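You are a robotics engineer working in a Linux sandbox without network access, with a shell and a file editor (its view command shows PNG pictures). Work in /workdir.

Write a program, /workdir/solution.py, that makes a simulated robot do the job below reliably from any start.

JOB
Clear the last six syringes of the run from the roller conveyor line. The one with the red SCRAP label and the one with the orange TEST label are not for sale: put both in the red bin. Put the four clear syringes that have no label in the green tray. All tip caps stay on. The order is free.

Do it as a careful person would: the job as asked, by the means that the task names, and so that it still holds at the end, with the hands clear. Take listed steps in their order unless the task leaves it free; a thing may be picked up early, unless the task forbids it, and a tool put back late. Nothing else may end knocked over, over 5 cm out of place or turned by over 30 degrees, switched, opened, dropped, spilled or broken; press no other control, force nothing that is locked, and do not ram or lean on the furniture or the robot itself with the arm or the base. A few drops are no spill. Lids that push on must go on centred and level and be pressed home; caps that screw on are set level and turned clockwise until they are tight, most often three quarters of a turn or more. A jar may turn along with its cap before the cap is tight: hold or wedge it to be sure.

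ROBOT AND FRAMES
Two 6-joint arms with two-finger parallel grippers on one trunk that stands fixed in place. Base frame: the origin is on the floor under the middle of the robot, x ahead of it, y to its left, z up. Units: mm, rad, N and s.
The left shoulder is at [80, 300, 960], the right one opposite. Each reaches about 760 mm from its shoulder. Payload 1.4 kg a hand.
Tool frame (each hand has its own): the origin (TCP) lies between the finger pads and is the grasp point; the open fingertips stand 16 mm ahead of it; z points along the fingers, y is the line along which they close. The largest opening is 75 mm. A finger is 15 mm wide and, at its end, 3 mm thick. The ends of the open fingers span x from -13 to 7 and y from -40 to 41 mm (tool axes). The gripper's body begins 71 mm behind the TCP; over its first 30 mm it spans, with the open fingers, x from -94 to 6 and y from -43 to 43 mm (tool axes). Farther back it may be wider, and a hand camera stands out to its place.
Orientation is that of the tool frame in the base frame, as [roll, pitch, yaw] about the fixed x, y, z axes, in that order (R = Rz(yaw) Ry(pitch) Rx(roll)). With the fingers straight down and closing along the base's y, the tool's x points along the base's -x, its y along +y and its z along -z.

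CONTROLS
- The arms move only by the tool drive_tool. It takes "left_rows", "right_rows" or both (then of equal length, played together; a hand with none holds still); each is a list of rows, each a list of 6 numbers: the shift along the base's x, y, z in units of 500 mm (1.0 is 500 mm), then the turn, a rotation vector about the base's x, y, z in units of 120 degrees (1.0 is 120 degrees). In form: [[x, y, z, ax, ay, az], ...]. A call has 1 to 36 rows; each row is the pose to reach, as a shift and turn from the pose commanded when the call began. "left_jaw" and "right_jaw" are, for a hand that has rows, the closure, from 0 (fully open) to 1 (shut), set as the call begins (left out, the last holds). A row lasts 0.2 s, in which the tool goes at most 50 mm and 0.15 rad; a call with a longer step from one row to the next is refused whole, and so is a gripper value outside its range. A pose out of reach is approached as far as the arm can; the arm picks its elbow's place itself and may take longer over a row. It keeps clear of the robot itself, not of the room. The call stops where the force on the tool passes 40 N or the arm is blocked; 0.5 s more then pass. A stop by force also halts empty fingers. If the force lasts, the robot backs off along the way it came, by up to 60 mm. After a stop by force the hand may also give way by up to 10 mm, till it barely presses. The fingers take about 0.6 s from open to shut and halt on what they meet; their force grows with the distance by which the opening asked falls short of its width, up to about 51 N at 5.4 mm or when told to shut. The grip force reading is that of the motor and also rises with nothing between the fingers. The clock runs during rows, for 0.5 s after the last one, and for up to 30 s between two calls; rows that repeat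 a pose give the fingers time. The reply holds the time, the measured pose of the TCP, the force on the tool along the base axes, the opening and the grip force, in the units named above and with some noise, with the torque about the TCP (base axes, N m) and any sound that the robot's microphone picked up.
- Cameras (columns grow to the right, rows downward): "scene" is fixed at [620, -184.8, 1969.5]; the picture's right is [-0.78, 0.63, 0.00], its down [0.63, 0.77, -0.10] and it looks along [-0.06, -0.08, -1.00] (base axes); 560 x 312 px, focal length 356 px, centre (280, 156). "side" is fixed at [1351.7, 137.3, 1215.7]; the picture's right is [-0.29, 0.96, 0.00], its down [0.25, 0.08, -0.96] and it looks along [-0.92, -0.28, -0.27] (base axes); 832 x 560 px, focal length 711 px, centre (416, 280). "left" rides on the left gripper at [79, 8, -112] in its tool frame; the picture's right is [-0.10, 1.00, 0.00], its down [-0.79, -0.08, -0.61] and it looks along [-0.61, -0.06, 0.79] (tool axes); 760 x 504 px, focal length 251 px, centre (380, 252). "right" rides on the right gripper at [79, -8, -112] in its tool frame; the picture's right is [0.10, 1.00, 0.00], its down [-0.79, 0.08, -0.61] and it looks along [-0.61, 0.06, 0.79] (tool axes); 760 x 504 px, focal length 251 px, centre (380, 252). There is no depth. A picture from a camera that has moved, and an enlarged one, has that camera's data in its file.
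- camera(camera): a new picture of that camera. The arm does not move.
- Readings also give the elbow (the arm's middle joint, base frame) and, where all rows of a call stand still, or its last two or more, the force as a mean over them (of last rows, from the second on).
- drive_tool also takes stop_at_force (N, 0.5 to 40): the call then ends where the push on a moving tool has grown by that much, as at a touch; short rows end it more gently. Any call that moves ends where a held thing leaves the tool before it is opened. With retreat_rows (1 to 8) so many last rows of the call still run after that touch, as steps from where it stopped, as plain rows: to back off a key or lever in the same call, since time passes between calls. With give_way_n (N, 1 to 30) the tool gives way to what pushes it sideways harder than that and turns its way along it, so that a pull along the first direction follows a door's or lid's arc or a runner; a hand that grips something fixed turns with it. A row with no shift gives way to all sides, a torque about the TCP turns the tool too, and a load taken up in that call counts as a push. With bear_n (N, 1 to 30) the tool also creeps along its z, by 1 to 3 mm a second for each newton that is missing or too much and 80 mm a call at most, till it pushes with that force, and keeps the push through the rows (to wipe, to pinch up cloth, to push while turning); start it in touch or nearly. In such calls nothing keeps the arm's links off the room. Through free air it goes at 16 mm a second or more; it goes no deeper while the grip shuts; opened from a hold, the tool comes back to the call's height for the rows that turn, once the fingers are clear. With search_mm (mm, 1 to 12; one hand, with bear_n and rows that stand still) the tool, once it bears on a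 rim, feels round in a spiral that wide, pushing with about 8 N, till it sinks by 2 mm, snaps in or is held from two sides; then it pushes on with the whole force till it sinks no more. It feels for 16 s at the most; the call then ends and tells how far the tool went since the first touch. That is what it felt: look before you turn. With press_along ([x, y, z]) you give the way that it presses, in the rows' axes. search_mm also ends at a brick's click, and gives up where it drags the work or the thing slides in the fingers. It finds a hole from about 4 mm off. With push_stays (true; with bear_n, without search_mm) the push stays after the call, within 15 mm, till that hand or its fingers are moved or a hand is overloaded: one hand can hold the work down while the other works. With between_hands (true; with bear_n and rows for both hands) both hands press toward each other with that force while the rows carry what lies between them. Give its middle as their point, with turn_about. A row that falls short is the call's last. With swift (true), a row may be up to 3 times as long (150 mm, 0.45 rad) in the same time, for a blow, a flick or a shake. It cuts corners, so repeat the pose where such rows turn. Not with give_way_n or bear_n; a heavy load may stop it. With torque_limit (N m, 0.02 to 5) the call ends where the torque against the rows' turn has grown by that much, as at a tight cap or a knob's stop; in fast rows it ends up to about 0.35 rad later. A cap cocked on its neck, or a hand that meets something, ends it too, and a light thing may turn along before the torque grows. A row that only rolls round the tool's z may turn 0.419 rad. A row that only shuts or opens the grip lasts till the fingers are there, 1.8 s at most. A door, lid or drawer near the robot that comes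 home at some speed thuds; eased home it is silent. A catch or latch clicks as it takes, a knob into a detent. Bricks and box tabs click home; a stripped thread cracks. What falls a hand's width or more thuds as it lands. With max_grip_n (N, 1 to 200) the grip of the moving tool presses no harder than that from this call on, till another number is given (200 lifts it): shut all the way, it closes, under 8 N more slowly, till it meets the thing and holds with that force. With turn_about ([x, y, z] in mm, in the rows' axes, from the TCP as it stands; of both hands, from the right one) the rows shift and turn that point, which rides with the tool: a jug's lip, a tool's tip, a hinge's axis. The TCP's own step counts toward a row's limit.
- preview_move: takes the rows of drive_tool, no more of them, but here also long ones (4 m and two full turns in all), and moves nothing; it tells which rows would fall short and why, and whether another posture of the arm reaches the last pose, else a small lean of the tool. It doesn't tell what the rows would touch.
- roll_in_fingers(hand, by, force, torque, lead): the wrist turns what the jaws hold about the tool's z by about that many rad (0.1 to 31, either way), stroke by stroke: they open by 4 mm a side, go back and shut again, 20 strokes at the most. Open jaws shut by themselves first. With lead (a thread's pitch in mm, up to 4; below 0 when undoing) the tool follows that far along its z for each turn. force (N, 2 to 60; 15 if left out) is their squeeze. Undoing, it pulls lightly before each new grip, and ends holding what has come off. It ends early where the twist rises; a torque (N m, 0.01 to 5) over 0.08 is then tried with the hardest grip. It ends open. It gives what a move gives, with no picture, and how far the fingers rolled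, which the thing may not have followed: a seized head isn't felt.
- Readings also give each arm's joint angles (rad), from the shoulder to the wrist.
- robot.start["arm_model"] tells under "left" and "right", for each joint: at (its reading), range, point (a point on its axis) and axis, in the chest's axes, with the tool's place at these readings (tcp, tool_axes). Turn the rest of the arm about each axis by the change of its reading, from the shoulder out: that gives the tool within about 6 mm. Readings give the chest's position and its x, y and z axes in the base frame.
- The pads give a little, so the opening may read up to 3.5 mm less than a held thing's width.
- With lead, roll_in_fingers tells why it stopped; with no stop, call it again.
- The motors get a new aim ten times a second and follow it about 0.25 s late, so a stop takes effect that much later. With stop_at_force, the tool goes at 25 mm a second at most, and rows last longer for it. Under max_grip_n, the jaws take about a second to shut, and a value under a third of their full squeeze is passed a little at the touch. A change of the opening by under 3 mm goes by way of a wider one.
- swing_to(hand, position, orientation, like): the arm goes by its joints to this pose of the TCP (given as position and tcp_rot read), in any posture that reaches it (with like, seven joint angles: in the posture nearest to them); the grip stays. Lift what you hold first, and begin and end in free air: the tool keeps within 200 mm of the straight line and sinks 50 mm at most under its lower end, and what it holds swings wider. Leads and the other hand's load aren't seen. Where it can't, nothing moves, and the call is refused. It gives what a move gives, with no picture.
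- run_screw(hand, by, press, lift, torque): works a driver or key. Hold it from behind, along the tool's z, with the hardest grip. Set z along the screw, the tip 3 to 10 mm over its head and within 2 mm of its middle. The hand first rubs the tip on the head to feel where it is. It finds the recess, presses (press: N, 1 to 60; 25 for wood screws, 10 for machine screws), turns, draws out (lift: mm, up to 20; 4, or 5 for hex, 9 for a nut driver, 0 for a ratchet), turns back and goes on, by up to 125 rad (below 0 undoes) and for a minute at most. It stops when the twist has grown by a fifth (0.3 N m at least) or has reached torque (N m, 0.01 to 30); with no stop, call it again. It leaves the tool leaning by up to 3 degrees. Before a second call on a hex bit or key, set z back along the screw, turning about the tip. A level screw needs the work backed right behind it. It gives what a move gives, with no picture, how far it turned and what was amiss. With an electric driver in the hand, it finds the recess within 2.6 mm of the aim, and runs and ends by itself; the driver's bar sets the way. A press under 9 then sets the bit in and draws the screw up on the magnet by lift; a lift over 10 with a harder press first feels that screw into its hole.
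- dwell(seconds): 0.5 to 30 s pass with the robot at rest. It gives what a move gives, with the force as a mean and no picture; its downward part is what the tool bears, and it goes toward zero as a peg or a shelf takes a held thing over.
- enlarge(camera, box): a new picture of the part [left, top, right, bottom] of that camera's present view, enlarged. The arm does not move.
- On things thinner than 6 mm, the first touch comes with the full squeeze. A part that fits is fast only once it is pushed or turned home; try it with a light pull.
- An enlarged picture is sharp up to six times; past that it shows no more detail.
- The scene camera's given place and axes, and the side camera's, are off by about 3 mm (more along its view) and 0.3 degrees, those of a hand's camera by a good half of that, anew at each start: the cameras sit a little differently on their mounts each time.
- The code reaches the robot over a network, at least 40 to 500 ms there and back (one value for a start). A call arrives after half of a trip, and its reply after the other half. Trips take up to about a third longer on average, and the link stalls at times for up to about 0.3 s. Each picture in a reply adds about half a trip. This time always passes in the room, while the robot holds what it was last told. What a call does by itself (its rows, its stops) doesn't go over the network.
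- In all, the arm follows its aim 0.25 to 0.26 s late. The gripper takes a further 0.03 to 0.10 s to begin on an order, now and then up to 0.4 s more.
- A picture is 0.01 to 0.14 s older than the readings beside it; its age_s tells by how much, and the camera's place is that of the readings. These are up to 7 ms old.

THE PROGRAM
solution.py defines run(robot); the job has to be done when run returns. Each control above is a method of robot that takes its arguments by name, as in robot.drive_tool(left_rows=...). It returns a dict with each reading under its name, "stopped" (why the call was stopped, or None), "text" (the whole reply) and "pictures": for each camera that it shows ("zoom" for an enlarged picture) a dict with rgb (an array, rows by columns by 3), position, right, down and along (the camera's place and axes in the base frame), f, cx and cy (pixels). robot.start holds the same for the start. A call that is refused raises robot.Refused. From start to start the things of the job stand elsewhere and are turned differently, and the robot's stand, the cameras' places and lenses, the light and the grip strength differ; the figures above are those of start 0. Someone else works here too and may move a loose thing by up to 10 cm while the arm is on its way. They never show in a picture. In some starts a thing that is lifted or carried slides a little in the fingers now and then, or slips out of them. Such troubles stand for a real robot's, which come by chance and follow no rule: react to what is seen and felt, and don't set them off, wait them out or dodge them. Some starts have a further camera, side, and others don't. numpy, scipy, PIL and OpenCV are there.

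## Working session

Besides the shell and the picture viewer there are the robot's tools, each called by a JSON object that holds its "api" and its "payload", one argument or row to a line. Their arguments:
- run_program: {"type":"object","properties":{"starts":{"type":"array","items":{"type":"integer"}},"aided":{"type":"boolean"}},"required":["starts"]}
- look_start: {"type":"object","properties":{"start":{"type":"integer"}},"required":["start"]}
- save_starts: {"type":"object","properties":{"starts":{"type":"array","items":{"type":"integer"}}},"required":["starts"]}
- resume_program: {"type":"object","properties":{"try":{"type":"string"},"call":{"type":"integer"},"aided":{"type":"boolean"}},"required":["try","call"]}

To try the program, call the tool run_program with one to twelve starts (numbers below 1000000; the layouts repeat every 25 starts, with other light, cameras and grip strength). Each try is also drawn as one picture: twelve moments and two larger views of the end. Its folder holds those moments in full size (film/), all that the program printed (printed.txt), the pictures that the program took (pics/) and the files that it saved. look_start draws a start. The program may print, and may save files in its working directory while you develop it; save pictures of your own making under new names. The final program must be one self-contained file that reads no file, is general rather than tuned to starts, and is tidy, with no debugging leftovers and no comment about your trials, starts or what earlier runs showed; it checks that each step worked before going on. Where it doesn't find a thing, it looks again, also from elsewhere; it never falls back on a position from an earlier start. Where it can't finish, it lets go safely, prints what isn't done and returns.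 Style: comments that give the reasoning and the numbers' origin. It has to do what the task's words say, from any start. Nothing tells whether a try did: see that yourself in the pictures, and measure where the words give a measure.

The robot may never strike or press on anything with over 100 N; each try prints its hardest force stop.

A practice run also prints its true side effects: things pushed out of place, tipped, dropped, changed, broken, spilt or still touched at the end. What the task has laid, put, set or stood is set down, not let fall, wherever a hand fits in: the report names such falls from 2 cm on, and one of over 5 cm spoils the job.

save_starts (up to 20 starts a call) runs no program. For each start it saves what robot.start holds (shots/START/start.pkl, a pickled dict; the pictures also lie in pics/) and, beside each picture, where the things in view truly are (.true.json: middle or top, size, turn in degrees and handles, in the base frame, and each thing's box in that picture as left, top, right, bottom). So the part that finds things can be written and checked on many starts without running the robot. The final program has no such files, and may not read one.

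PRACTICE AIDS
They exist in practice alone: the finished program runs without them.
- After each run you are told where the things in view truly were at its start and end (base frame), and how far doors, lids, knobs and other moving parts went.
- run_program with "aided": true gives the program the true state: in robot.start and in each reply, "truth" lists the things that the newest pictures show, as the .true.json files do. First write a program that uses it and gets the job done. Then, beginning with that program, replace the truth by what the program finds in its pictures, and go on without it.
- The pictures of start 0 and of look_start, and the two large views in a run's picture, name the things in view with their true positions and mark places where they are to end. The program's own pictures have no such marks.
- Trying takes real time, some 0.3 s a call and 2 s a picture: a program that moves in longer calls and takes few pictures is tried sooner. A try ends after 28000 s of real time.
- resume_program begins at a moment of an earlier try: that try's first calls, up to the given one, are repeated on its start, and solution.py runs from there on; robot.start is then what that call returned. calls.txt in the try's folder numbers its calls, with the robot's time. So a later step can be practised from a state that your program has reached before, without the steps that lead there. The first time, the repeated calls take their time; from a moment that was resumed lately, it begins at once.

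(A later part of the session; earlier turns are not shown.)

{"api": "run_program", "payload": {
  "starts": [677832,727587,894594,312408,432763,980866,641861,649136,32491,109536,582395,54600]
}}

```text
start 677832: the program ran to its end; ended at 315 s after 217 calls; force stops 0; side effects: none; picture: runs/065_start677832/film.png
truly, at the start (base frame, mm): syringe middle [471.0, -568.0, 890.0], turned 0.0 degrees; syringe tray middle [585.0, -330.0, 870.0], turned 90.0 degrees; syringe middle [344.0, -567.0, 890.0], turned 0.0 degrees; syringe middle [281.0, -566.0, 890.0], turned 0.0 degrees; syringe middle [217.0, -567.0, 890.0], turned 0.0 degrees; test syringe middle [408.0, -563.0, 890.0], turned 180.0 degrees; reject bin middle [567.0, -170.0, 897.0], turned 98.0 degrees; scrap syringe middle [154.0, -563.0, 890.0], turned 180.0 degrees; tip cap middle [153.0, -497.0, 890.0], turned 180.0 degrees; syringe plunger middle [154.0, -584.0, 890.0], slid to -0.0 (shut 0.0, open 66.0); tip cap middle [217.0, -501.0, 891.0], turned 0.0 degrees; syringe plunger middle [217.0, -588.0, 890.0], slid to 0.0 (shut 0.0, open 66.0); tip cap middle [281.0, -500.0, 891.0], turned 0.0 degrees; syringe plunger middle [281.0, -587.0, 890.0], slid to 0.0 (shut 0.0, open 66.0); roller chain middle [296.0, -560.0, 879.0], slid to -0.0 (shut -4.0, open 36.0); tip cap middle [344.0, -501.0, 891.0], turned 0.0 degrees
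truly, at the end (base frame, mm): syringe middle [596.0, -345.0, 875.0], turned 90.0 degrees; syringe tray middle [585.0, -330.0, 870.0], turned 90.0 degrees; syringe middle [591.0, -316.0, 875.0], turned 88.0 degrees; syringe middle [592.0, -281.0, 875.0], turned 88.0 degrees; syringe middle [594.0, -375.0, 875.0], turned 91.0 degrees; test syringe middle [582.0, -144.0, 875.0], turned -80.0 degrees; reject bin middle [567.0, -170.0, 897.0], turned 98.0 degrees; scrap syringe middle [584.0, -177.0, 875.0], turned -82.0 degrees; tip cap middle [517.0, -153.0, 872.0], turned -80.0 degrees; tip cap middle [519.0, -185.0, 872.0], turned -82.0 degrees; tip cap middle [526.0, -281.0, 872.0], turned 88.0 degrees; tip cap middle [525.0, -316.0, 872.0], turned 88.0 degrees; syringe plunger middle [603.0, -141.0, 876.0], slid to -0.0 (shut 0.0, open 66.0); syringe plunger middle [605.0, -174.0, 876.0], slid to -0.0 (shut 0.0, open 66.0); tip cap middle [530.0, -344.0, 872.0], turned 90.0 degrees; sponge middle [680.0, -20.0, 876.0]
truly, parts that move: syringe plunger slides from 0 (shut) to 66 (open) mm: -0 at the start, -0 to -0 on the way, -0 at the end; roller chain slides from -4 (shut) to 36 (open) mm: -0 at the start, -0 to -0 on the way, -0 at the end; conveyor emergency stop slides from 0 (shut) to 8 (open) mm: 0 at the start, 0 to 0 on the way, 0 at the end; speed dial turns from 0 (shut) to 100 (open) degrees: 50 at the start, 50 to 50 on the way, 50 at the end
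Done: 4 of 4 syringes seen in the green tray.
Done: 2 of 2 syringes seen in the red bin.

start 727587: the program ran to its end; ended at 363 s after 207 calls; force stops 0; side effects: none; picture: runs/065_start727587/film.png
truly, at the start (base frame, mm): syringe middle [521.0, -568.0, 890.0], turned 0.0 degrees; syringe tray middle [628.0, -348.0, 872.0], turned -105.0 degrees; syringe middle [394.0, -567.0, 890.0], turned 0.0 degrees; syringe middle [331.0, -566.0, 890.0], turned 0.0 degrees; syringe middle [267.0, -567.0, 890.0], turned 0.0 degrees; test syringe middle [458.0, -563.0, 890.0], turned 180.0 degrees; reject bin middle [635.0, -175.0, 897.0], turned 90.0 degrees; scrap syringe middle [204.0, -563.0, 890.0], turned 180.0 degrees; syringe plunger middle [204.0, -584.0, 890.0], slid to -0.0 (shut 0.0, open 66.0); tip cap middle [203.0, -497.0, 890.0], turned 180.0 degrees; tip cap middle [267.0, -501.0, 891.0], turned 0.0 degrees; syringe plunger middle [267.0, -588.0, 890.0], slid to 0.0 (shut 0.0, open 66.0); tip cap middle [331.0, -500.0, 891.0], turned 0.0 degrees; syringe plunger middle [331.0, -587.0, 890.0], slid to 0.0 (shut 0.0, open 66.0); roller chain middle [346.0, -560.0, 879.0], slid to -0.0 (shut -4.0, open 36.0); tip cap middle [394.0, -501.0, 891.0], turned 0.0 degrees
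truly, at the end (base frame, mm): syringe middle [642.0, -328.0, 876.0], turned 76.0 degrees; syringe tray middle [628.0, -348.0, 872.0], turned -105.0 degrees; syringe middle [633.0, -361.0, 877.0], turned 69.0 degrees; syringe middle [623.0, -394.0, 878.0], turned 71.0 degrees; syringe middle [651.0, -298.0, 875.0], turned 76.0 degrees; test syringe middle [649.0, -142.0, 875.0], turned -88.0 degrees; reject bin middle [635.0, -174.0, 897.0], turned 90.0 degrees; scrap syringe middle [647.0, -173.0, 875.0], turned -96.0 degrees; tip cap middle [583.0, -142.0, 872.0], turned -88.0 degrees; tip cap middle [581.0, -167.0, 872.0], turned -96.0 degrees; tip cap middle [588.0, -281.0, 873.0], turned 76.0 degrees; tip cap middle [578.0, -312.0, 873.0], turned 76.0 degrees
truly, parts that move: syringe plunger slides from 0 (shut) to 66 (open) mm: -0 at the start, -0 to -0 on the way, -0 at the end; roller chain slides from -4 (shut) to 36 (open) mm: -0 at the start, -0 to -0 on the way, -0 at the end; speed dial turns from 0 (shut) to 100 (open) degrees: 50 at the start, 50 to 50 on the way, 50 at the end; conveyor emergency stop slides from 0 (shut) to 8 (open) mm: 0 at the start, 0 to 0 on the way, 0 at the end
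Done: 4 of 4 syringes seen in the green tray.
Done: 2 of 2 syringes seen in the red bin.

start 894594: the program ran to its end; ended at 380 s after 205 calls; force stops 0; side effects: none; picture: runs/065_start894594/film.png
truly, at the start (base frame, mm): syringe middle [521.0, -568.0, 890.0], turned 0.0 degrees; syringe tray middle [633.0, -363.0, 870.0], turned -90.0 degrees; syringe middle [394.0, -567.0, 890.0], turned 0.0 degrees; syringe middle [331.0, -566.0, 890.0], turned 0.0 degrees; syringe middle [267.0, -567.0, 890.0], turned 0.0 degrees; test syringe middle [458.0, -563.0, 890.0], turned 180.0 degrees; reject bin middle [616.0, -176.0, 897.0], turned -83.0 degrees; scrap syringe middle [204.0, -563.0, 890.0], turned 180.0 degrees; tip cap middle [203.0, -497.0, 890.0], turned 180.0 degrees; syringe plunger middle [204.0, -584.0, 890.0], slid to -0.0 (shut 0.0, open 66.0); tip cap middle [267.0, -501.0, 891.0], turned 0.0 degrees; syringe plunger middle [267.0, -588.0, 890.0], slid to 0.0 (shut 0.0, open 66.0); tip cap middle [331.0, -500.0, 891.0], turned 0.0 degrees; syringe plunger middle [331.0, -587.0, 890.0], slid to 0.0 (shut 0.0, open 66.0); roller chain middle [346.0, -560.0, 879.0], slid to -0.0 (shut -4.0, open 36.0); tip cap middle [394.0, -501.0, 891.0], turned 0.0 degrees
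truly, at the end (base frame, mm): syringe middle [641.0, -378.0, 875.0], turned 92.0 degrees; syringe tray middle [633.0, -363.0, 870.0], turned -90.0 degrees; syringe middle [643.0, -345.0, 875.0], turned 88.0 degrees; syringe middle [641.0, -315.0, 875.0], turned 87.0 degrees; syringe middle [644.0, -408.0, 875.0], turned 91.0 degrees; test syringe middle [626.0, -172.0, 875.0], turned -81.0 degrees; reject bin middle [616.0, -176.0, 897.0], turned -83.0 degrees; scrap syringe middle [626.0, -136.0, 875.0], turned -84.0 degrees; tip cap middle [560.0, -142.0, 872.0], turned -84.0 degrees; tip cap middle [561.0, -180.0, 872.0], turned -81.0 degrees; tip cap middle [575.0, -314.0, 872.0], turned 87.0 degrees
truly, parts that move: syringe plunger slides from 0 (shut) to 66 (open) mm: -0 at the start, -0 to -0 on the way, 0 at the end; roller chain slides from -4 (shut) to 36 (open) mm: -0 at the start, -0 to -0 on the way, -0 at the end; speed dial turns from 0 (shut) to 100 (open) degrees: 50 at the start, 50 to 50 on the way, 50 at the end; conveyor emergency stop slides from 0 (shut) to 8 (open) mm: 0 at the start, 0 to 0 on the way, 0 at the end
Done: 4 of 4 syringes seen in the green tray.
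Done: 2 of 2 syringes seen in the red bin.

start 312408: the program ran to its end; ended at 303 s after 210 calls; force stops 0; side effects: none; picture: runs/065_start312408/film.png
truly, at the start (base frame, mm): syringe middle [521.0, -568.0, 890.0], turned 0.0 degrees; syringe tray middle [613.0, -341.0, 870.0], turned 106.0 degrees; syringe middle [394.0, -567.0, 890.0], turned 0.0 degrees; syringe middle [331.0, -566.0, 890.0], turned 0.0 degrees; syringe middle [267.0, -567.0, 890.0], turned 0.0 degrees; test syringe middle [458.0, -563.0, 890.0], turned 180.0 degrees; reject bin middle [635.0, -175.0, 897.0], turned 90.0 degrees; scrap syringe middle [204.0, -563.0, 890.0], turned 180.0 degrees; tip cap middle [203.0, -497.0, 890.0], turned 180.0 degrees; syringe plunger middle [204.0, -584.0, 890.0], slid to -0.0 (shut 0.0, open 66.0); tip cap middle [267.0, -501.0, 891.0], turned 0.0 degrees; syringe plunger middle [267.0, -588.0, 890.0], slid to 0.0 (shut 0.0, open 66.0); tip cap middle [331.0, -500.0, 891.0], turned 0.0 degrees; syringe plunger middle [331.0, -587.0, 890.0], slid to 0.0 (shut 0.0, open 66.0); roller chain middle [346.0, -560.0, 879.0], slid to -0.0 (shut -4.0, open 36.0); tip cap middle [394.0, -501.0, 891.0], turned 0.0 degrees
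truly, at the end (base frame, mm): syringe middle [624.0, -351.0, 875.0], turned 109.0 degrees; syringe tray middle [613.0, -340.0, 870.0], turned 106.0 degrees; syringe middle [609.0, -288.0, 875.0], turned 104.0 degrees; syringe middle [638.0, -383.0, 875.0], turned 102.0 degrees; syringe middle [615.0, -316.0, 875.0], turned 108.0 degrees; test syringe middle [646.0, -167.0, 875.0], turned -89.0 degrees; reject bin middle [635.0, -175.0, 897.0], turned 90.0 degrees; scrap syringe middle [647.0, -207.0, 875.0], turned -91.0 degrees; tip cap middle [580.0, -165.0, 872.0], turned -89.0 degrees; tip cap middle [581.0, -206.0, 872.0], turned -91.0 degrees; tip cap middle [545.0, -308.0, 872.0], turned 104.0 degrees; tip cap middle [552.0, -336.0, 872.0], turned 108.0 degrees
truly, parts that move: syringe plunger slides from 0 (shut) to 66 (open) mm: -0 at the start, -0 to -0 on the way, -0 at the end; roller chain slides from -4 (shut) to 36 (open) mm: -0 at the start, -0 to -0 on the way, -0 at the end; conveyor emergency stop slides from 0 (shut) to 8 (open) mm: 0 at the start, 0 to 0 on the way, 0 at the end; speed dial turns from 0 (shut) to 100 (open) degrees: 50 at the start, 50 to 50 on the way, 50 at the end
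Done: 4 of 4 syringes seen in the green tray.
Done: 2 of 2 syringes seen in the red bin.

start 432763: the program ran to its end; ended at 399 s after 273 calls; force stops 0; side effects: none; picture: runs/065_start432763/film.png
truly, at the start (base frame, mm): syringe middle [770.0, -316.0, 890.0], turned 45.0 degrees; syringe tray middle [659.0, -92.0, 870.0], turned 135.0 degrees; syringe middle [680.0, -405.0, 890.0], turned 45.0 degrees; syringe middle [634.0, -450.0, 890.0], turned 45.0 degrees; syringe middle [589.0, -495.0, 890.0], turned 45.0 degrees; test syringe middle [722.0, -357.0, 890.0], turned -135.0 degrees; reject bin middle [497.0, 47.0, 897.0], turned -145.0 degrees; scrap syringe middle [542.0, -537.0, 890.0], turned -135.0 degrees; sponge middle [530.0, 219.0, 876.0]; tip cap middle [543.0, -448.0, 891.0], turned 45.0 degrees; tip cap middle [495.0, -490.0, 890.0], turned -135.0 degrees; tip cap middle [587.0, -403.0, 891.0], turned 45.0 degrees; tip cap middle [633.0, -359.0, 891.0], turned 45.0 degrees; tip cap middle [675.0, -311.0, 890.0], turned -135.0 degrees; roller chain middle [641.0, -434.0, 879.0], slid to -0.0 (shut -4.0, open 36.0); syringe plunger middle [604.0, -510.0, 890.0], slid to 0.0 (shut 0.0, open 66.0)
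truly, at the end (base frame, mm): syringe middle [631.0, -49.0, 875.0], turned 139.0 degrees; syringe tray middle [659.0, -92.0, 870.0], turned 135.0 degrees; syringe middle [656.0, -72.0, 875.0], turned 133.0 degrees; syringe middle [675.0, -96.0, 875.0], turned 128.0 degrees; syringe middle [703.0, -121.0, 875.0], turned 136.0 degrees; test syringe middle [490.0, 57.0, 875.0], turned 37.0 degrees; reject bin middle [497.0, 47.0, 897.0], turned -145.0 degrees; scrap syringe middle [521.0, 77.0, 875.0], turned 39.0 degrees; sponge middle [530.0, 219.0, 876.0]; syringe plunger middle [507.0, 93.0, 876.0], slid to 0.0 (shut 0.0, open 66.0); syringe plunger middle [478.0, 74.0, 876.0], slid to 0.0 (shut 0.0, open 66.0); tip cap middle [563.0, 27.0, 872.0], turned 39.0 degrees; tip cap middle [527.0, 3.0, 872.0], turned 37.0 degrees; kitchen scale middle [746.0, 350.0, 869.0], turned 135.0 degrees; kitchen scale tare button middle [768.0, 450.0, 879.0], slid to -0.0 (shut 0.0, open 2.0); tip cap middle [588.0, -99.0, 872.0], turned 139.0 degrees
truly, parts that move: roller chain slides from -4 (shut) to 36 (open) mm: -0 at the start, -0 to -0 on the way, -0 at the end; syringe plunger slides from 0 (shut) to 66 (open) mm: 0 at the start, 0 to 0 on the way, 0 at the end; kitchen scale tare button slides from 0 (shut) to 2 (open) mm: -0 at the start, -0 to -0 on the way, -0 at the end; conveyor emergency stop slides from 0 (shut) to 8 (open) mm: 0 at the start, 0 to 0 on the way, 0 at the end
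Done: 4 of 4 syringes seen in the green tray.
Done: 2 of 2 syringes seen in the red bin.

start 980866: the program ran to its end; ended at 297 s after 210 calls; force stops 0; side effects: none; picture: runs/065_start980866/film.png
truly, at the start (base frame, mm): syringe middle [471.0, -568.0, 890.0], turned 0.0 degrees; syringe tray middle [585.0, -330.0, 870.0], turned 90.0 degrees; syringe middle [344.0, -567.0, 890.0], turned 0.0 degrees; syringe middle [281.0, -566.0, 890.0], turned 0.0 degrees; syringe middle [217.0, -567.0, 890.0], turned 0.0 degrees; test syringe middle [408.0, -563.0, 890.0], turned 180.0 degrees; reject bin middle [553.0, -171.0, 897.0], turned 89.0 degrees; scrap syringe middle [154.0, -563.0, 890.0], turned 180.0 degrees; tip cap middle [153.0, -497.0, 890.0], turned 180.0 degrees; syringe plunger middle [154.0, -584.0, 890.0], slid to -0.0 (shut 0.0, open 66.0); tip cap middle [217.0, -501.0, 891.0], turned 0.0 degrees; syringe plunger middle [217.0, -588.0, 890.0], slid to 0.0 (shut 0.0, open 66.0); tip cap middle [281.0, -500.0, 891.0], turned 0.0 degrees; syringe plunger middle [281.0, -587.0, 890.0], slid to 0.0 (shut 0.0, open 66.0); roller chain middle [296.0, -560.0, 879.0], slid to -0.0 (shut -4.0, open 36.0); tip cap middle [344.0, -501.0, 891.0], turned 0.0 degrees
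truly, at the end (base frame, mm): syringe middle [593.0, -314.0, 875.0], turned 91.0 degrees; syringe tray middle [585.0, -329.0, 870.0], turned 90.0 degrees; syringe middle [596.0, -347.0, 875.0], turned 88.0 degrees; syringe middle [592.0, -277.0, 875.0], turned 87.0 degrees; syringe middle [594.0, -374.0, 875.0], turned 91.0 degrees; test syringe middle [567.0, -146.0, 875.0], turned -89.0 degrees; reject bin middle [553.0, -171.0, 897.0], turned 89.0 degrees; scrap syringe middle [568.0, -177.0, 875.0], turned -91.0 degrees; tip cap middle [501.0, -145.0, 872.0], turned -89.0 degrees; tip cap middle [502.0, -176.0, 872.0], turned -91.0 degrees; tip cap middle [527.0, -279.0, 872.0], turned 87.0 degrees; syringe plunger middle [588.0, -147.0, 876.0], slid to -0.0 (shut 0.0, open 66.0); tip cap middle [527.0, -314.0, 872.0], turned 91.0 degrees; syringe plunger middle [589.0, -177.0, 876.0], slid to -0.0 (shut 0.0, open 66.0); tip cap middle [530.0, -348.0, 872.0], turned 88.0 degrees; sponge middle [680.0, -20.0, 876.0]
truly, parts that move: syringe plunger slides from 0 (shut) to 66 (open) mm: -0 at the start, -0 to -0 on the way, -0 at the end; roller chain slides from -4 (shut) to 36 (open) mm: -0 at the start, -0 to -0 on the way, -0 at the end; conveyor emergency stop slides from 0 (shut) to 8 (open) mm: 0 at the start, 0 to 0 on the way, 0 at the end; speed dial turns from 0 (shut) to 100 (open) degrees: 50 at the start, 50 to 50 on the way, 50 at the end
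Done: 4 of 4 syringes seen in the green tray.
Done: 2 of 2 syringes seen in the red bin.

start 641861: the program ran to its end; ended at 310 s after 197 calls; force stops 0; side effects: none; picture: runs/065_start641861/film.png
truly, at the start (base frame, mm): syringe middle [471.0, -618.0, 890.0], turned 0.0 degrees; syringe tray middle [576.0, -397.0, 870.0], turned -81.0 degrees; syringe middle [344.0, -617.0, 890.0], turned 0.0 degrees; syringe middle [281.0, -616.0, 890.0], turned 0.0 degrees; syringe middle [217.0, -617.0, 890.0], turned 0.0 degrees; test syringe middle [408.0, -613.0, 890.0], turned 180.0 degrees; reject bin middle [533.0, -199.0, 897.0], turned 5.0 degrees; scrap syringe middle [154.0, -613.0, 890.0], turned 180.0 degrees; tip cap middle [153.0, -547.0, 890.0], turned 180.0 degrees; tip cap middle [217.0, -551.0, 891.0], turned 0.0 degrees; syringe plunger middle [154.0, -634.0, 890.0], slid to -0.0 (shut 0.0, open 66.0); syringe plunger middle [217.0, -638.0, 890.0], slid to 0.0 (shut 0.0, open 66.0); tip cap middle [281.0, -550.0, 891.0], turned 0.0 degrees; syringe plunger middle [281.0, -637.0, 890.0], slid to 0.0 (shut 0.0, open 66.0); roller chain middle [296.0, -610.0, 879.0], slid to -0.0 (shut -4.0, open 36.0); tip cap middle [344.0, -551.0, 891.0], turned 0.0 degrees
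truly, at the end (base frame, mm): syringe middle [587.0, -410.0, 875.0], turned 101.0 degrees; syringe tray middle [576.0, -397.0, 870.0], turned -81.0 degrees; syringe middle [582.0, -374.0, 875.0], turned 91.0 degrees; syringe middle [594.0, -444.0, 875.0], turned 97.0 degrees; syringe middle [577.0, -348.0, 875.0], turned 101.0 degrees; test syringe middle [561.0, -183.0, 875.0], turned 7.0 degrees; reject bin middle [533.0, -199.0, 897.0], turned 5.0 degrees; scrap syringe middle [524.0, -187.0, 875.0], turned 4.0 degrees; syringe plunger middle [522.0, -166.0, 876.0], slid to 0.0 (shut 0.0, open 66.0); tip cap middle [530.0, -253.0, 872.0], turned 4.0 degrees; syringe plunger middle [559.0, -163.0, 876.0], slid to 0.0 (shut 0.0, open 66.0); tip cap middle [568.0, -249.0, 872.0], turned 7.0 degrees; tip cap middle [512.0, -359.0, 872.0], turned 101.0 degrees; tip cap middle [517.0, -385.0, 872.0], turned 91.0 degrees
truly, parts that move: syringe plunger slides from 0 (shut) to 66 (open) mm: -0 at the start, -0 to -0 on the way, 0 at the end; roller chain slides from -4 (shut) to 36 (open) mm: -0 at the start, -0 to -0 on the way, -0 at the end; speed dial turns from 0 (shut) to 100 (open) degrees: 50 at the start, 50 to 50 on the way, 50 at the end; conveyor emergency stop slides from 0 (shut) to 8 (open) mm: 0 at the start, 0 to 0 on the way, 0 at the end
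Done: 4 of 4 syringes seen in the green tray.
Done: 2 of 2 syringes seen in the red bin.

start 649136: the program ran to its end; ended at 339 s after 211 calls; force stops 0; side effects: none; picture: runs/065_start649136/film.png
truly, at the start (base frame, mm): syringe middle [471.0, -618.0, 890.0], turned 0.0 degrees; syringe tray middle [576.0, -397.0, 870.0], turned -81.0 degrees; syringe middle [344.0, -617.0, 890.0], turned 0.0 degrees; syringe middle [281.0, -616.0, 890.0], turned 0.0 degrees; syringe middle [217.0, -617.0, 890.0], turned 0.0 degrees; test syringe middle [408.0, -613.0, 890.0], turned 180.0 degrees; reject bin middle [533.0, -199.0, 897.0], turned 5.0 degrees; scrap syringe middle [154.0, -613.0, 890.0], turned 180.0 degrees; tip cap middle [153.0, -547.0, 890.0], turned 180.0 degrees; tip cap middle [217.0, -551.0, 891.0], turned 0.0 degrees; syringe plunger middle [154.0, -634.0, 890.0], slid to -0.0 (shut 0.0, open 66.0); syringe plunger middle [217.0, -638.0, 890.0], slid to 0.0 (shut 0.0, open 66.0); tip cap middle [281.0, -550.0, 891.0], turned 0.0 degrees; syringe plunger middle [281.0, -637.0, 890.0], slid to 0.0 (shut 0.0, open 66.0); roller chain middle [296.0, -610.0, 879.0], slid to -0.0 (shut -4.0, open 36.0); tip cap middle [344.0, -551.0, 891.0], turned 0.0 degrees
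truly, at the end (base frame, mm): syringe middle [589.0, -405.0, 875.0], turned 102.0 degrees; syringe tray middle [576.0, -391.0, 870.0], turned -81.0 degrees; syringe middle [579.0, -343.0, 875.0], turned 98.0 degrees; syringe middle [584.0, -371.0, 875.0], turned 97.0 degrees; syringe middle [594.0, -434.0, 875.0], turned 100.0 degrees; test syringe middle [556.0, -186.0, 875.0], turned 5.0 degrees; reject bin middle [533.0, -199.0, 897.0], turned 5.0 degrees; scrap syringe middle [534.0, -210.0, 875.0], turned -175.0 degrees; tip cap middle [528.0, -144.0, 872.0], turned -175.0 degrees; syringe plunger middle [535.0, -231.0, 876.0], slid to 0.0 (shut 0.0, open 66.0); syringe plunger middle [554.0, -165.0, 876.0], slid to 0.0 (shut 0.0, open 66.0); tip cap middle [562.0, -252.0, 872.0], turned 5.0 degrees; tip cap middle [514.0, -355.0, 872.0], turned 98.0 degrees; tip cap middle [519.0, -382.0, 872.0], turned 97.0 degrees
truly, parts that move: syringe plunger slides from 0 (shut) to 66 (open) mm: -0 at the start, -0 to -0 on the way, 0 at the end; roller chain slides from -4 (shut) to 36 (open) mm: -0 at the start, -0 to -0 on the way, -0 at the end; speed dial turns from 0 (shut) to 100 (open) degrees: 50 at the start, 50 to 50 on the way, 50 at the end; conveyor emergency stop slides from 0 (shut) to 8 (open) mm: 0 at the start, 0 to 0 on the way, 0 at the end
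Done: 4 of 4 syringes seen in the green tray.
Done: 2 of 2 syringes seen in the red bin.

start 32491: the program ran to its end; ended at 331 s after 202 calls; force stops 0; side effects: none; picture: runs/065_start32491/film.png
truly, at the start (base frame, mm): syringe middle [471.0, -568.0, 890.0], turned 0.0 degrees; syringe tray middle [585.0, -330.0, 870.0], turned 90.0 degrees; syringe middle [344.0, -567.0, 890.0], turned 0.0 degrees; syringe middle [281.0, -566.0, 890.0], turned 0.0 degrees; syringe middle [217.0, -567.0, 890.0], turned 0.0 degrees; test syringe middle [408.0, -563.0, 890.0], turned 180.0 degrees; reject bin middle [553.0, -171.0, 897.0], turned 89.0 degrees; scrap syringe middle [154.0, -563.0, 890.0], turned 180.0 degrees; tip cap middle [153.0, -497.0, 890.0], turned 180.0 degrees; syringe plunger middle [154.0, -584.0, 890.0], slid to -0.0 (shut 0.0, open 66.0); tip cap middle [217.0, -501.0, 891.0], turned 0.0 degrees; syringe plunger middle [217.0, -588.0, 890.0], slid to 0.0 (shut 0.0, open 66.0); tip cap middle [281.0, -500.0, 891.0], turned 0.0 degrees; syringe plunger middle [281.0, -587.0, 890.0], slid to 0.0 (shut 0.0, open 66.0); roller chain middle [296.0, -560.0, 879.0], slid to -0.0 (shut -4.0, open 36.0); tip cap middle [344.0, -501.0, 891.0], turned 0.0 degrees
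truly, at the end (base frame, mm): syringe middle [593.0, -313.0, 875.0], turned 91.0 degrees; syringe tray middle [585.0, -330.0, 870.0], turned 90.0 degrees; syringe middle [594.0, -345.0, 875.0], turned 88.0 degrees; syringe middle [593.0, -282.0, 875.0], turned 89.0 degrees; syringe middle [594.0, -376.0, 875.0], turned 90.0 degrees; test syringe middle [566.0, -138.0, 875.0], turned -88.0 degrees; reject bin middle [553.0, -171.0, 897.0], turned 89.0 degrees; scrap syringe middle [563.0, -178.0, 875.0], turned -91.0 degrees; tip cap middle [500.0, -140.0, 872.0], turned -88.0 degrees; tip cap middle [497.0, -175.0, 872.0], turned -91.0 degrees; tip cap middle [527.0, -283.0, 872.0], turned 89.0 degrees; syringe plunger middle [587.0, -138.0, 876.0], slid to -0.0 (shut 0.0, open 66.0); tip cap middle [527.0, -313.0, 872.0], turned 91.0 degrees; syringe plunger middle [584.0, -179.0, 876.0], slid to 0.0 (shut 0.0, open 66.0); tip cap middle [528.0, -346.0, 872.0], turned 88.0 degrees; sponge middle [680.0, -20.0, 876.0]
truly, parts that move: syringe plunger slides from 0 (shut) to 66 (open) mm: -0 at the start, -0 to -0 on the way, 0 at the end; roller chain slides from -4 (shut) to 36 (open) mm: -0 at the start, -0 to -0 on the way, -0 at the end; conveyor emergency stop slides from 0 (shut) to 8 (open) mm: 0 at the start, 0 to 0 on the way, 0 at the end; speed dial turns from 0 (shut) to 100 (open) degrees: 50 at the start, 50 to 50 on the way, 50 at the end
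Done: 4 of 4 syringes seen in the green tray.
Done: 2 of 2 syringes seen in the red bin.

start 109536: the program ran to its end; ended at 350 s after 216 calls; force stops 0; side effects: none; picture: runs/065_start109536/film.png
truly, at the start (base frame, mm): syringe middle [471.0, -618.0, 890.0], turned 0.0 degrees; syringe tray middle [576.0, -397.0, 870.0], turned -81.0 degrees; syringe middle [344.0, -617.0, 890.0], turned 0.0 degrees; syringe middle [281.0, -616.0, 890.0], turned 0.0 degrees; syringe middle [217.0, -617.0, 890.0], turned 0.0 degrees; test syringe middle [408.0, -613.0, 890.0], turned 180.0 degrees; reject bin middle [533.0, -199.0, 897.0], turned 5.0 degrees; scrap syringe middle [154.0, -613.0, 890.0], turned 180.0 degrees; tip cap middle [153.0, -547.0, 890.0], turned 180.0 degrees; tip cap middle [217.0, -551.0, 891.0], turned 0.0 degrees; syringe plunger middle [154.0, -634.0, 890.0], slid to -0.0 (shut 0.0, open 66.0); syringe plunger middle [217.0, -638.0, 890.0], slid to 0.0 (shut 0.0, open 66.0); tip cap middle [281.0, -550.0, 891.0], turned 0.0 degrees; syringe plunger middle [281.0, -637.0, 890.0], slid to 0.0 (shut 0.0, open 66.0); roller chain middle [296.0, -610.0, 879.0], slid to -0.0 (shut -4.0, open 36.0); tip cap middle [344.0, -551.0, 891.0], turned 0.0 degrees
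truly, at the end (base frame, mm): syringe middle [586.0, -412.0, 875.0], turned 100.0 degrees; syringe tray middle [576.0, -397.0, 870.0], turned -81.0 degrees; syringe middle [576.0, -344.0, 875.0], turned 97.0 degrees; syringe middle [593.0, -441.0, 875.0], turned 92.0 degrees; syringe middle [579.0, -382.0, 875.0], turned 101.0 degrees; test syringe middle [563.0, -184.0, 875.0], turned 6.0 degrees; reject bin middle [533.0, -199.0, 897.0], turned 5.0 degrees; scrap syringe middle [532.0, -187.0, 875.0], turned 4.0 degrees; syringe plunger middle [530.0, -167.0, 876.0], slid to 0.0 (shut 0.0, open 66.0); syringe plunger middle [561.0, -163.0, 876.0], slid to -0.0 (shut 0.0, open 66.0); tip cap middle [538.0, -253.0, 872.0], turned 4.0 degrees; tip cap middle [569.0, -249.0, 872.0], turned 6.0 degrees; tip cap middle [512.0, -357.0, 872.0], turned 97.0 degrees
truly, parts that move: syringe plunger slides from 0 (shut) to 66 (open) mm: -0 at the start, -0 to -0 on the way, -0 at the end; roller chain slides from -4 (shut) to 36 (open) mm: -0 at the start, -0 to -0 on the way, -0 at the end; speed dial turns from 0 (shut) to 100 (open) degrees: 50 at the start, 50 to 50 on the way, 50 at the end; conveyor emergency stop slides from 0 (shut) to 8 (open) mm: 0 at the start, 0 to 0 on the way, 0 at the end
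Done: 4 of 4 syringes seen in the green tray.
Done: 2 of 2 syringes seen in the red bin.

start 582395: the program ran to its end; ended at 320 s after 206 calls; force stops 0; side effects: none; picture: runs/065_start582395/film.png
truly, at the start (base frame, mm): syringe middle [521.0, -568.0, 890.0], turned 0.0 degrees; syringe tray middle [625.0, -343.0, 870.0], turned 179.0 degrees; syringe middle [394.0, -567.0, 890.0], turned 0.0 degrees; syringe middle [331.0, -566.0, 890.0], turned 0.0 degrees; syringe middle [267.0, -567.0, 890.0], turned 0.0 degrees; test syringe middle [458.0, -563.0, 890.0], turned 180.0 degrees; reject bin middle [635.0, -175.0, 897.0], turned 90.0 degrees; scrap syringe middle [204.0, -563.0, 890.0], turned 180.0 degrees; tip cap middle [203.0, -497.0, 890.0], turned 180.0 degrees; syringe plunger middle [204.0, -584.0, 890.0], slid to -0.0 (shut 0.0, open 66.0); tip cap middle [267.0, -501.0, 891.0], turned 0.0 degrees; syringe plunger middle [267.0, -588.0, 890.0], slid to 0.0 (shut 0.0, open 66.0); tip cap middle [331.0, -500.0, 891.0], turned 0.0 degrees; syringe plunger middle [331.0, -587.0, 890.0], slid to 0.0 (shut 0.0, open 66.0); roller chain middle [346.0, -560.0, 879.0], slid to -0.0 (shut -4.0, open 36.0); tip cap middle [394.0, -501.0, 891.0], turned 0.0 degrees
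truly, at the end (base frame, mm): syringe middle [613.0, -335.0, 875.0], turned 177.0 degrees; syringe tray middle [625.0, -343.0, 870.0], turned 179.0 degrees; syringe middle [577.0, -334.0, 875.0], turned 173.0 degrees; syringe middle [647.0, -353.0, 875.0], turned -5.0 degrees; syringe middle [676.0, -333.0, 875.0], turned 177.0 degrees; test syringe middle [649.0, -137.0, 875.0], turned -82.0 degrees; reject bin middle [634.0, -171.0, 897.0], turned 89.0 degrees; scrap syringe middle [647.0, -208.0, 875.0], turned -92.0 degrees; tip cap middle [584.0, -148.0, 872.0], turned -82.0 degrees; tip cap middle [582.0, -205.0, 872.0], turned -92.0 degrees; syringe plunger middle [577.0, -313.0, 876.0], slid to 0.0 (shut 0.0, open 66.0)
truly, parts that move: syringe plunger slides from 0 (shut) to 66 (open) mm: -0 at the start, -0 to -0 on the way, 0 at the end; roller chain slides from -4 (shut) to 36 (open) mm: -0 at the start, -0 to -0 on the way, -0 at the end; speed dial turns from 0 (shut) to 100 (open) degrees: 50 at the start, 50 to 50 on the way, 50 at the end; conveyor emergency stop slides from 0 (shut) to 8 (open) mm: 0 at the start, 0 to 0 on the way, 0 at the end
Done: 4 of 4 syringes seen in the green tray.
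Done: 2 of 2 syringes seen in the red bin.

start 54600: the program ran to its end; ended at 375 s after 258 calls; force stops 0; side effects: none; picture: runs/065_start54600/film.png
truly, at the start (base frame, mm): syringe middle [770.0, -316.0, 890.0], turned 45.0 degrees; syringe tray middle [683.0, -89.0, 872.0], turned 115.0 degrees; syringe middle [680.0, -405.0, 890.0], turned 45.0 degrees; syringe middle [634.0, -450.0, 890.0], turned 45.0 degrees; syringe middle [589.0, -495.0, 890.0], turned 45.0 degrees; test syringe middle [722.0, -357.0, 890.0], turned -135.0 degrees; reject bin middle [573.0, 42.0, 897.0], turned 135.0 degrees; scrap syringe middle [542.0, -537.0, 890.0], turned -135.0 degrees; sponge middle [530.0, 219.0, 876.0]; tip cap middle [543.0, -448.0, 891.0], turned 45.0 degrees; tip cap middle [495.0, -490.0, 890.0], turned -135.0 degrees; tip cap middle [587.0, -403.0, 891.0], turned 45.0 degrees; tip cap middle [633.0, -359.0, 891.0], turned 45.0 degrees; tip cap middle [675.0, -311.0, 890.0], turned -135.0 degrees; roller chain middle [641.0, -434.0, 879.0], slid to -0.0 (shut -4.0, open 36.0); syringe plunger middle [604.0, -510.0, 890.0], slid to 0.0 (shut 0.0, open 66.0)
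truly, at the end (base frame, mm): syringe middle [670.0, -36.0, 875.0], turned 115.0 degrees; syringe tray middle [683.0, -88.0, 872.0], turned 115.0 degrees; syringe middle [683.0, -64.0, 876.0], turned 108.0 degrees; syringe middle [696.0, -96.0, 877.0], turned 111.0 degrees; syringe middle [710.0, -125.0, 877.0], turned 115.0 degrees; test syringe middle [581.0, 59.0, 875.0], turned -44.0 degrees; reject bin middle [573.0, 42.0, 897.0], turned 135.0 degrees; scrap syringe middle [602.0, 32.0, 875.0], turned -45.0 degrees; sponge middle [530.0, 219.0, 876.0]; syringe plunger middle [596.0, 73.0, 876.0], slid to 0.0 (shut 0.0, open 66.0); tip cap middle [533.0, 13.0, 872.0], turned -44.0 degrees; syringe plunger middle [616.0, 47.0, 876.0], slid to -0.0 (shut 0.0, open 66.0); kitchen scale middle [746.0, 350.0, 869.0], turned 135.0 degrees; tip cap middle [557.0, -17.0, 872.0], turned -45.0 degrees; kitchen scale tare button middle [768.0, 450.0, 879.0], slid to -0.0 (shut 0.0, open 2.0); tip cap middle [610.0, -65.0, 873.0], turned 115.0 degrees
truly, parts that move: roller chain slides from -4 (shut) to 36 (open) mm: -0 at the start, -0 to -0 on the way, -0 at the end; syringe plunger slides from 0 (shut) to 66 (open) mm: 0 at the start, 0 to 0 on the way, -0 at the end; kitchen scale tare button slides from 0 (shut) to 2 (open) mm: -0 at the start, -0 to -0 on the way, -0 at the end; conveyor emergency stop slides from 0 (shut) to 8 (open) mm: 0 at the start, 0 to 0 on the way, 0 at the end
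Done: 4 of 4 syringes seen in the green tray.
Done: 2 of 2 syringes seen in the red bin.
```

```bash
cd /workdir && md5sum solution.py old/final_i.py && wc -l solution.py && python3 -m py_compile solution.py && ls runs | tail -14 && ls runs/065_start649136
```

```text
b6c0ddffd521f29218618d1983c3f94f  solution.py
b6c0ddffd521f29218618d1983c3f94f  old/final_i.py
1800 solution.py
064_start457598
064_start951085
065_start109536
065_start312408
065_start32491
065_start432763
065_start54600
065_start582395
065_start641861
065_start649136
065_start677832
065_start727587
065_start894594
065_start980866
calls.txt
film
film.png
pics
printed.txt
solution.py
```

```bash
cd /workdir && for d in runs/065_*; do echo "== $d"; tail -n 6 $d/printed.txt; done
```

```text
== runs/065_start109536
Done: 4 of 4 syringes seen in the green tray.
Done: 2 of 2 syringes seen in the red bin.
== runs/065_start312408
Done: 4 of 4 syringes seen in the green tray.
Done: 2 of 2 syringes seen in the red bin.
== runs/065_start32491
Done: 4 of 4 syringes seen in the green tray.
Done: 2 of 2 syringes seen in the red bin.
== runs/065_start432763
Done: 4 of 4 syringes seen in the green tray.
Done: 2 of 2 syringes seen in the red bin.
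== runs/065_start54600
Done: 4 of 4 syringes seen in the green tray.
Done: 2 of 2 syringes seen in the red bin.
== runs/065_start582395
Done: 4 of 4 syringes seen in the green tray.
Done: 2 of 2 syringes seen in the red bin.
== runs/065_start641861
Done: 4 of 4 syringes seen in the green tray.
Done: 2 of 2 syringes seen in the red bin.
== runs/065_start649136
Done: 4 of 4 syringes seen in the green tray.
Done: 2 of 2 syringes seen in the red bin.
== runs/065_start677832
Done: 4 of 4 syringes seen in the green tray.
Done: 2 of 2 syringes seen in the red bin.
== runs/065_start727587
Done: 4 of 4 syringes seen in the green tray.
Done: 2 of 2 syringes seen in the red bin.
== runs/065_start894594
Done: 4 of 4 syringes seen in the green tray.
Done: 2 of 2 syringes seen in the red bin.
== runs/065_start980866
Done: 4 of 4 syringes seen in the green tray.
Done: 2 of 2 syringes seen in the red bin.
```

View /workdir/runs/065_start649136/film.png

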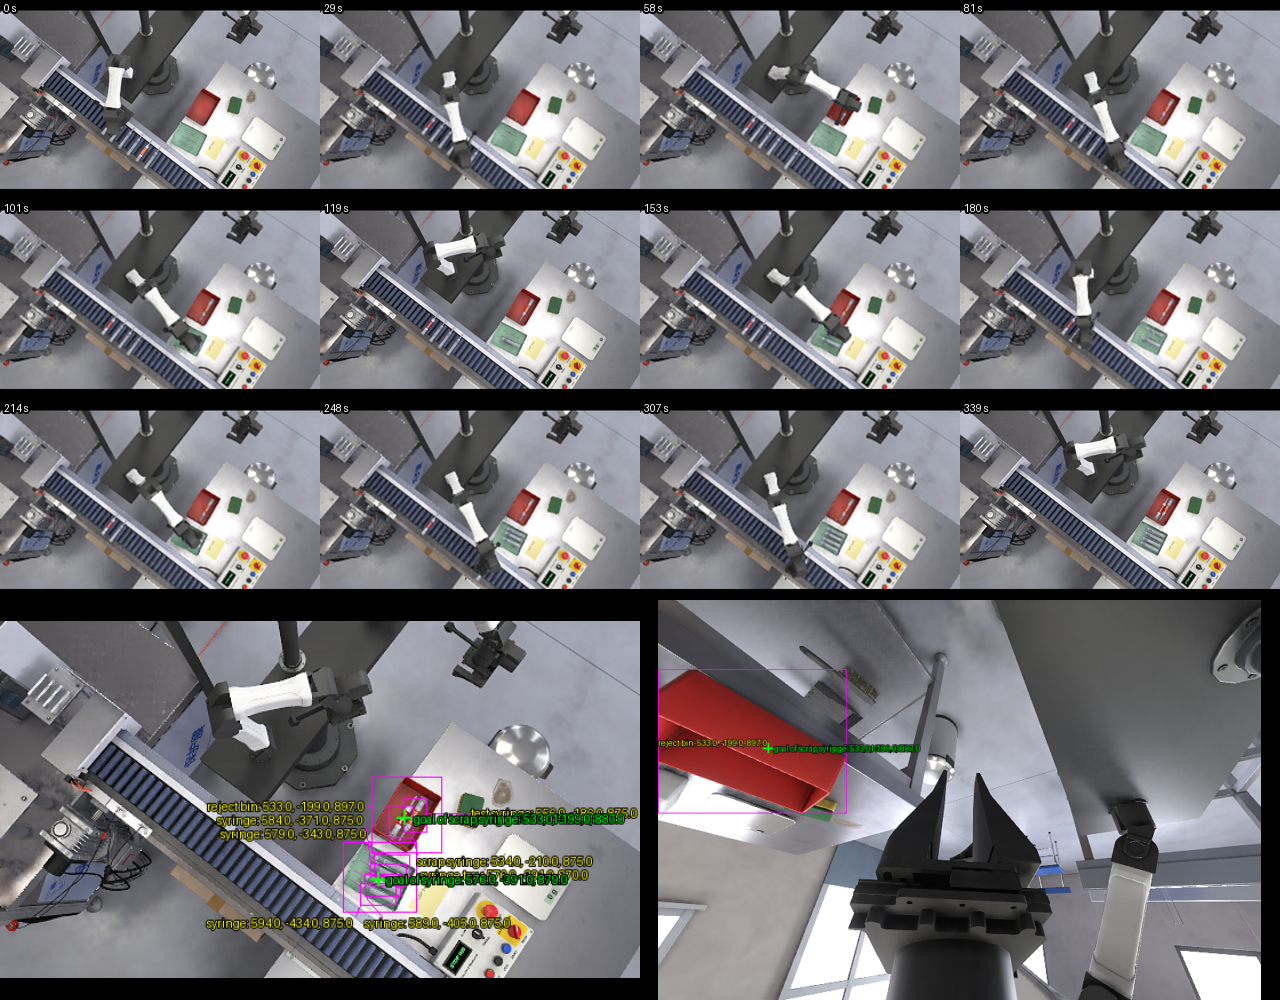

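View /workdir/runs/065_start582395/film.png

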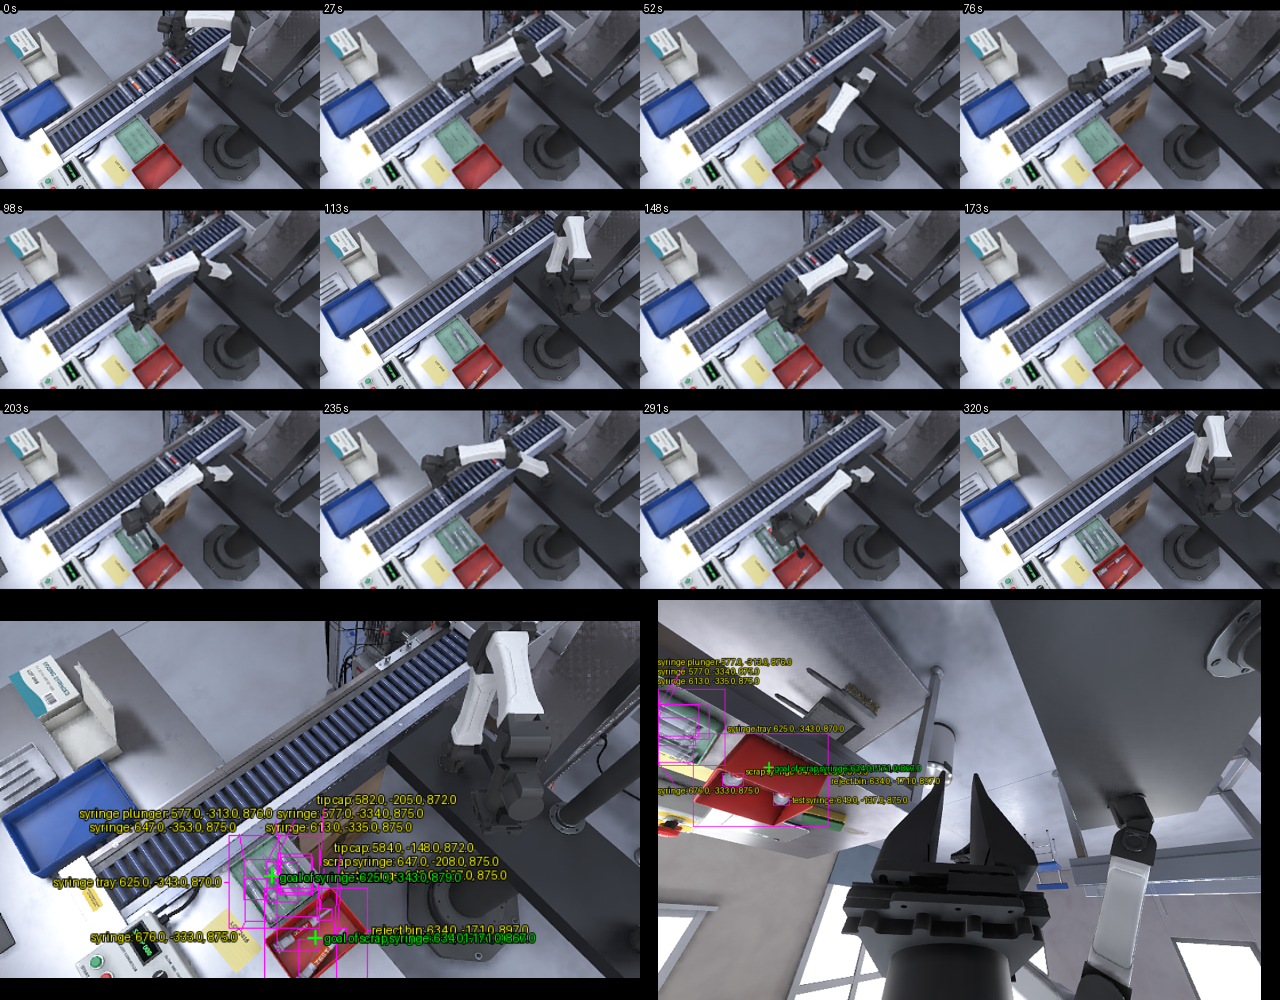

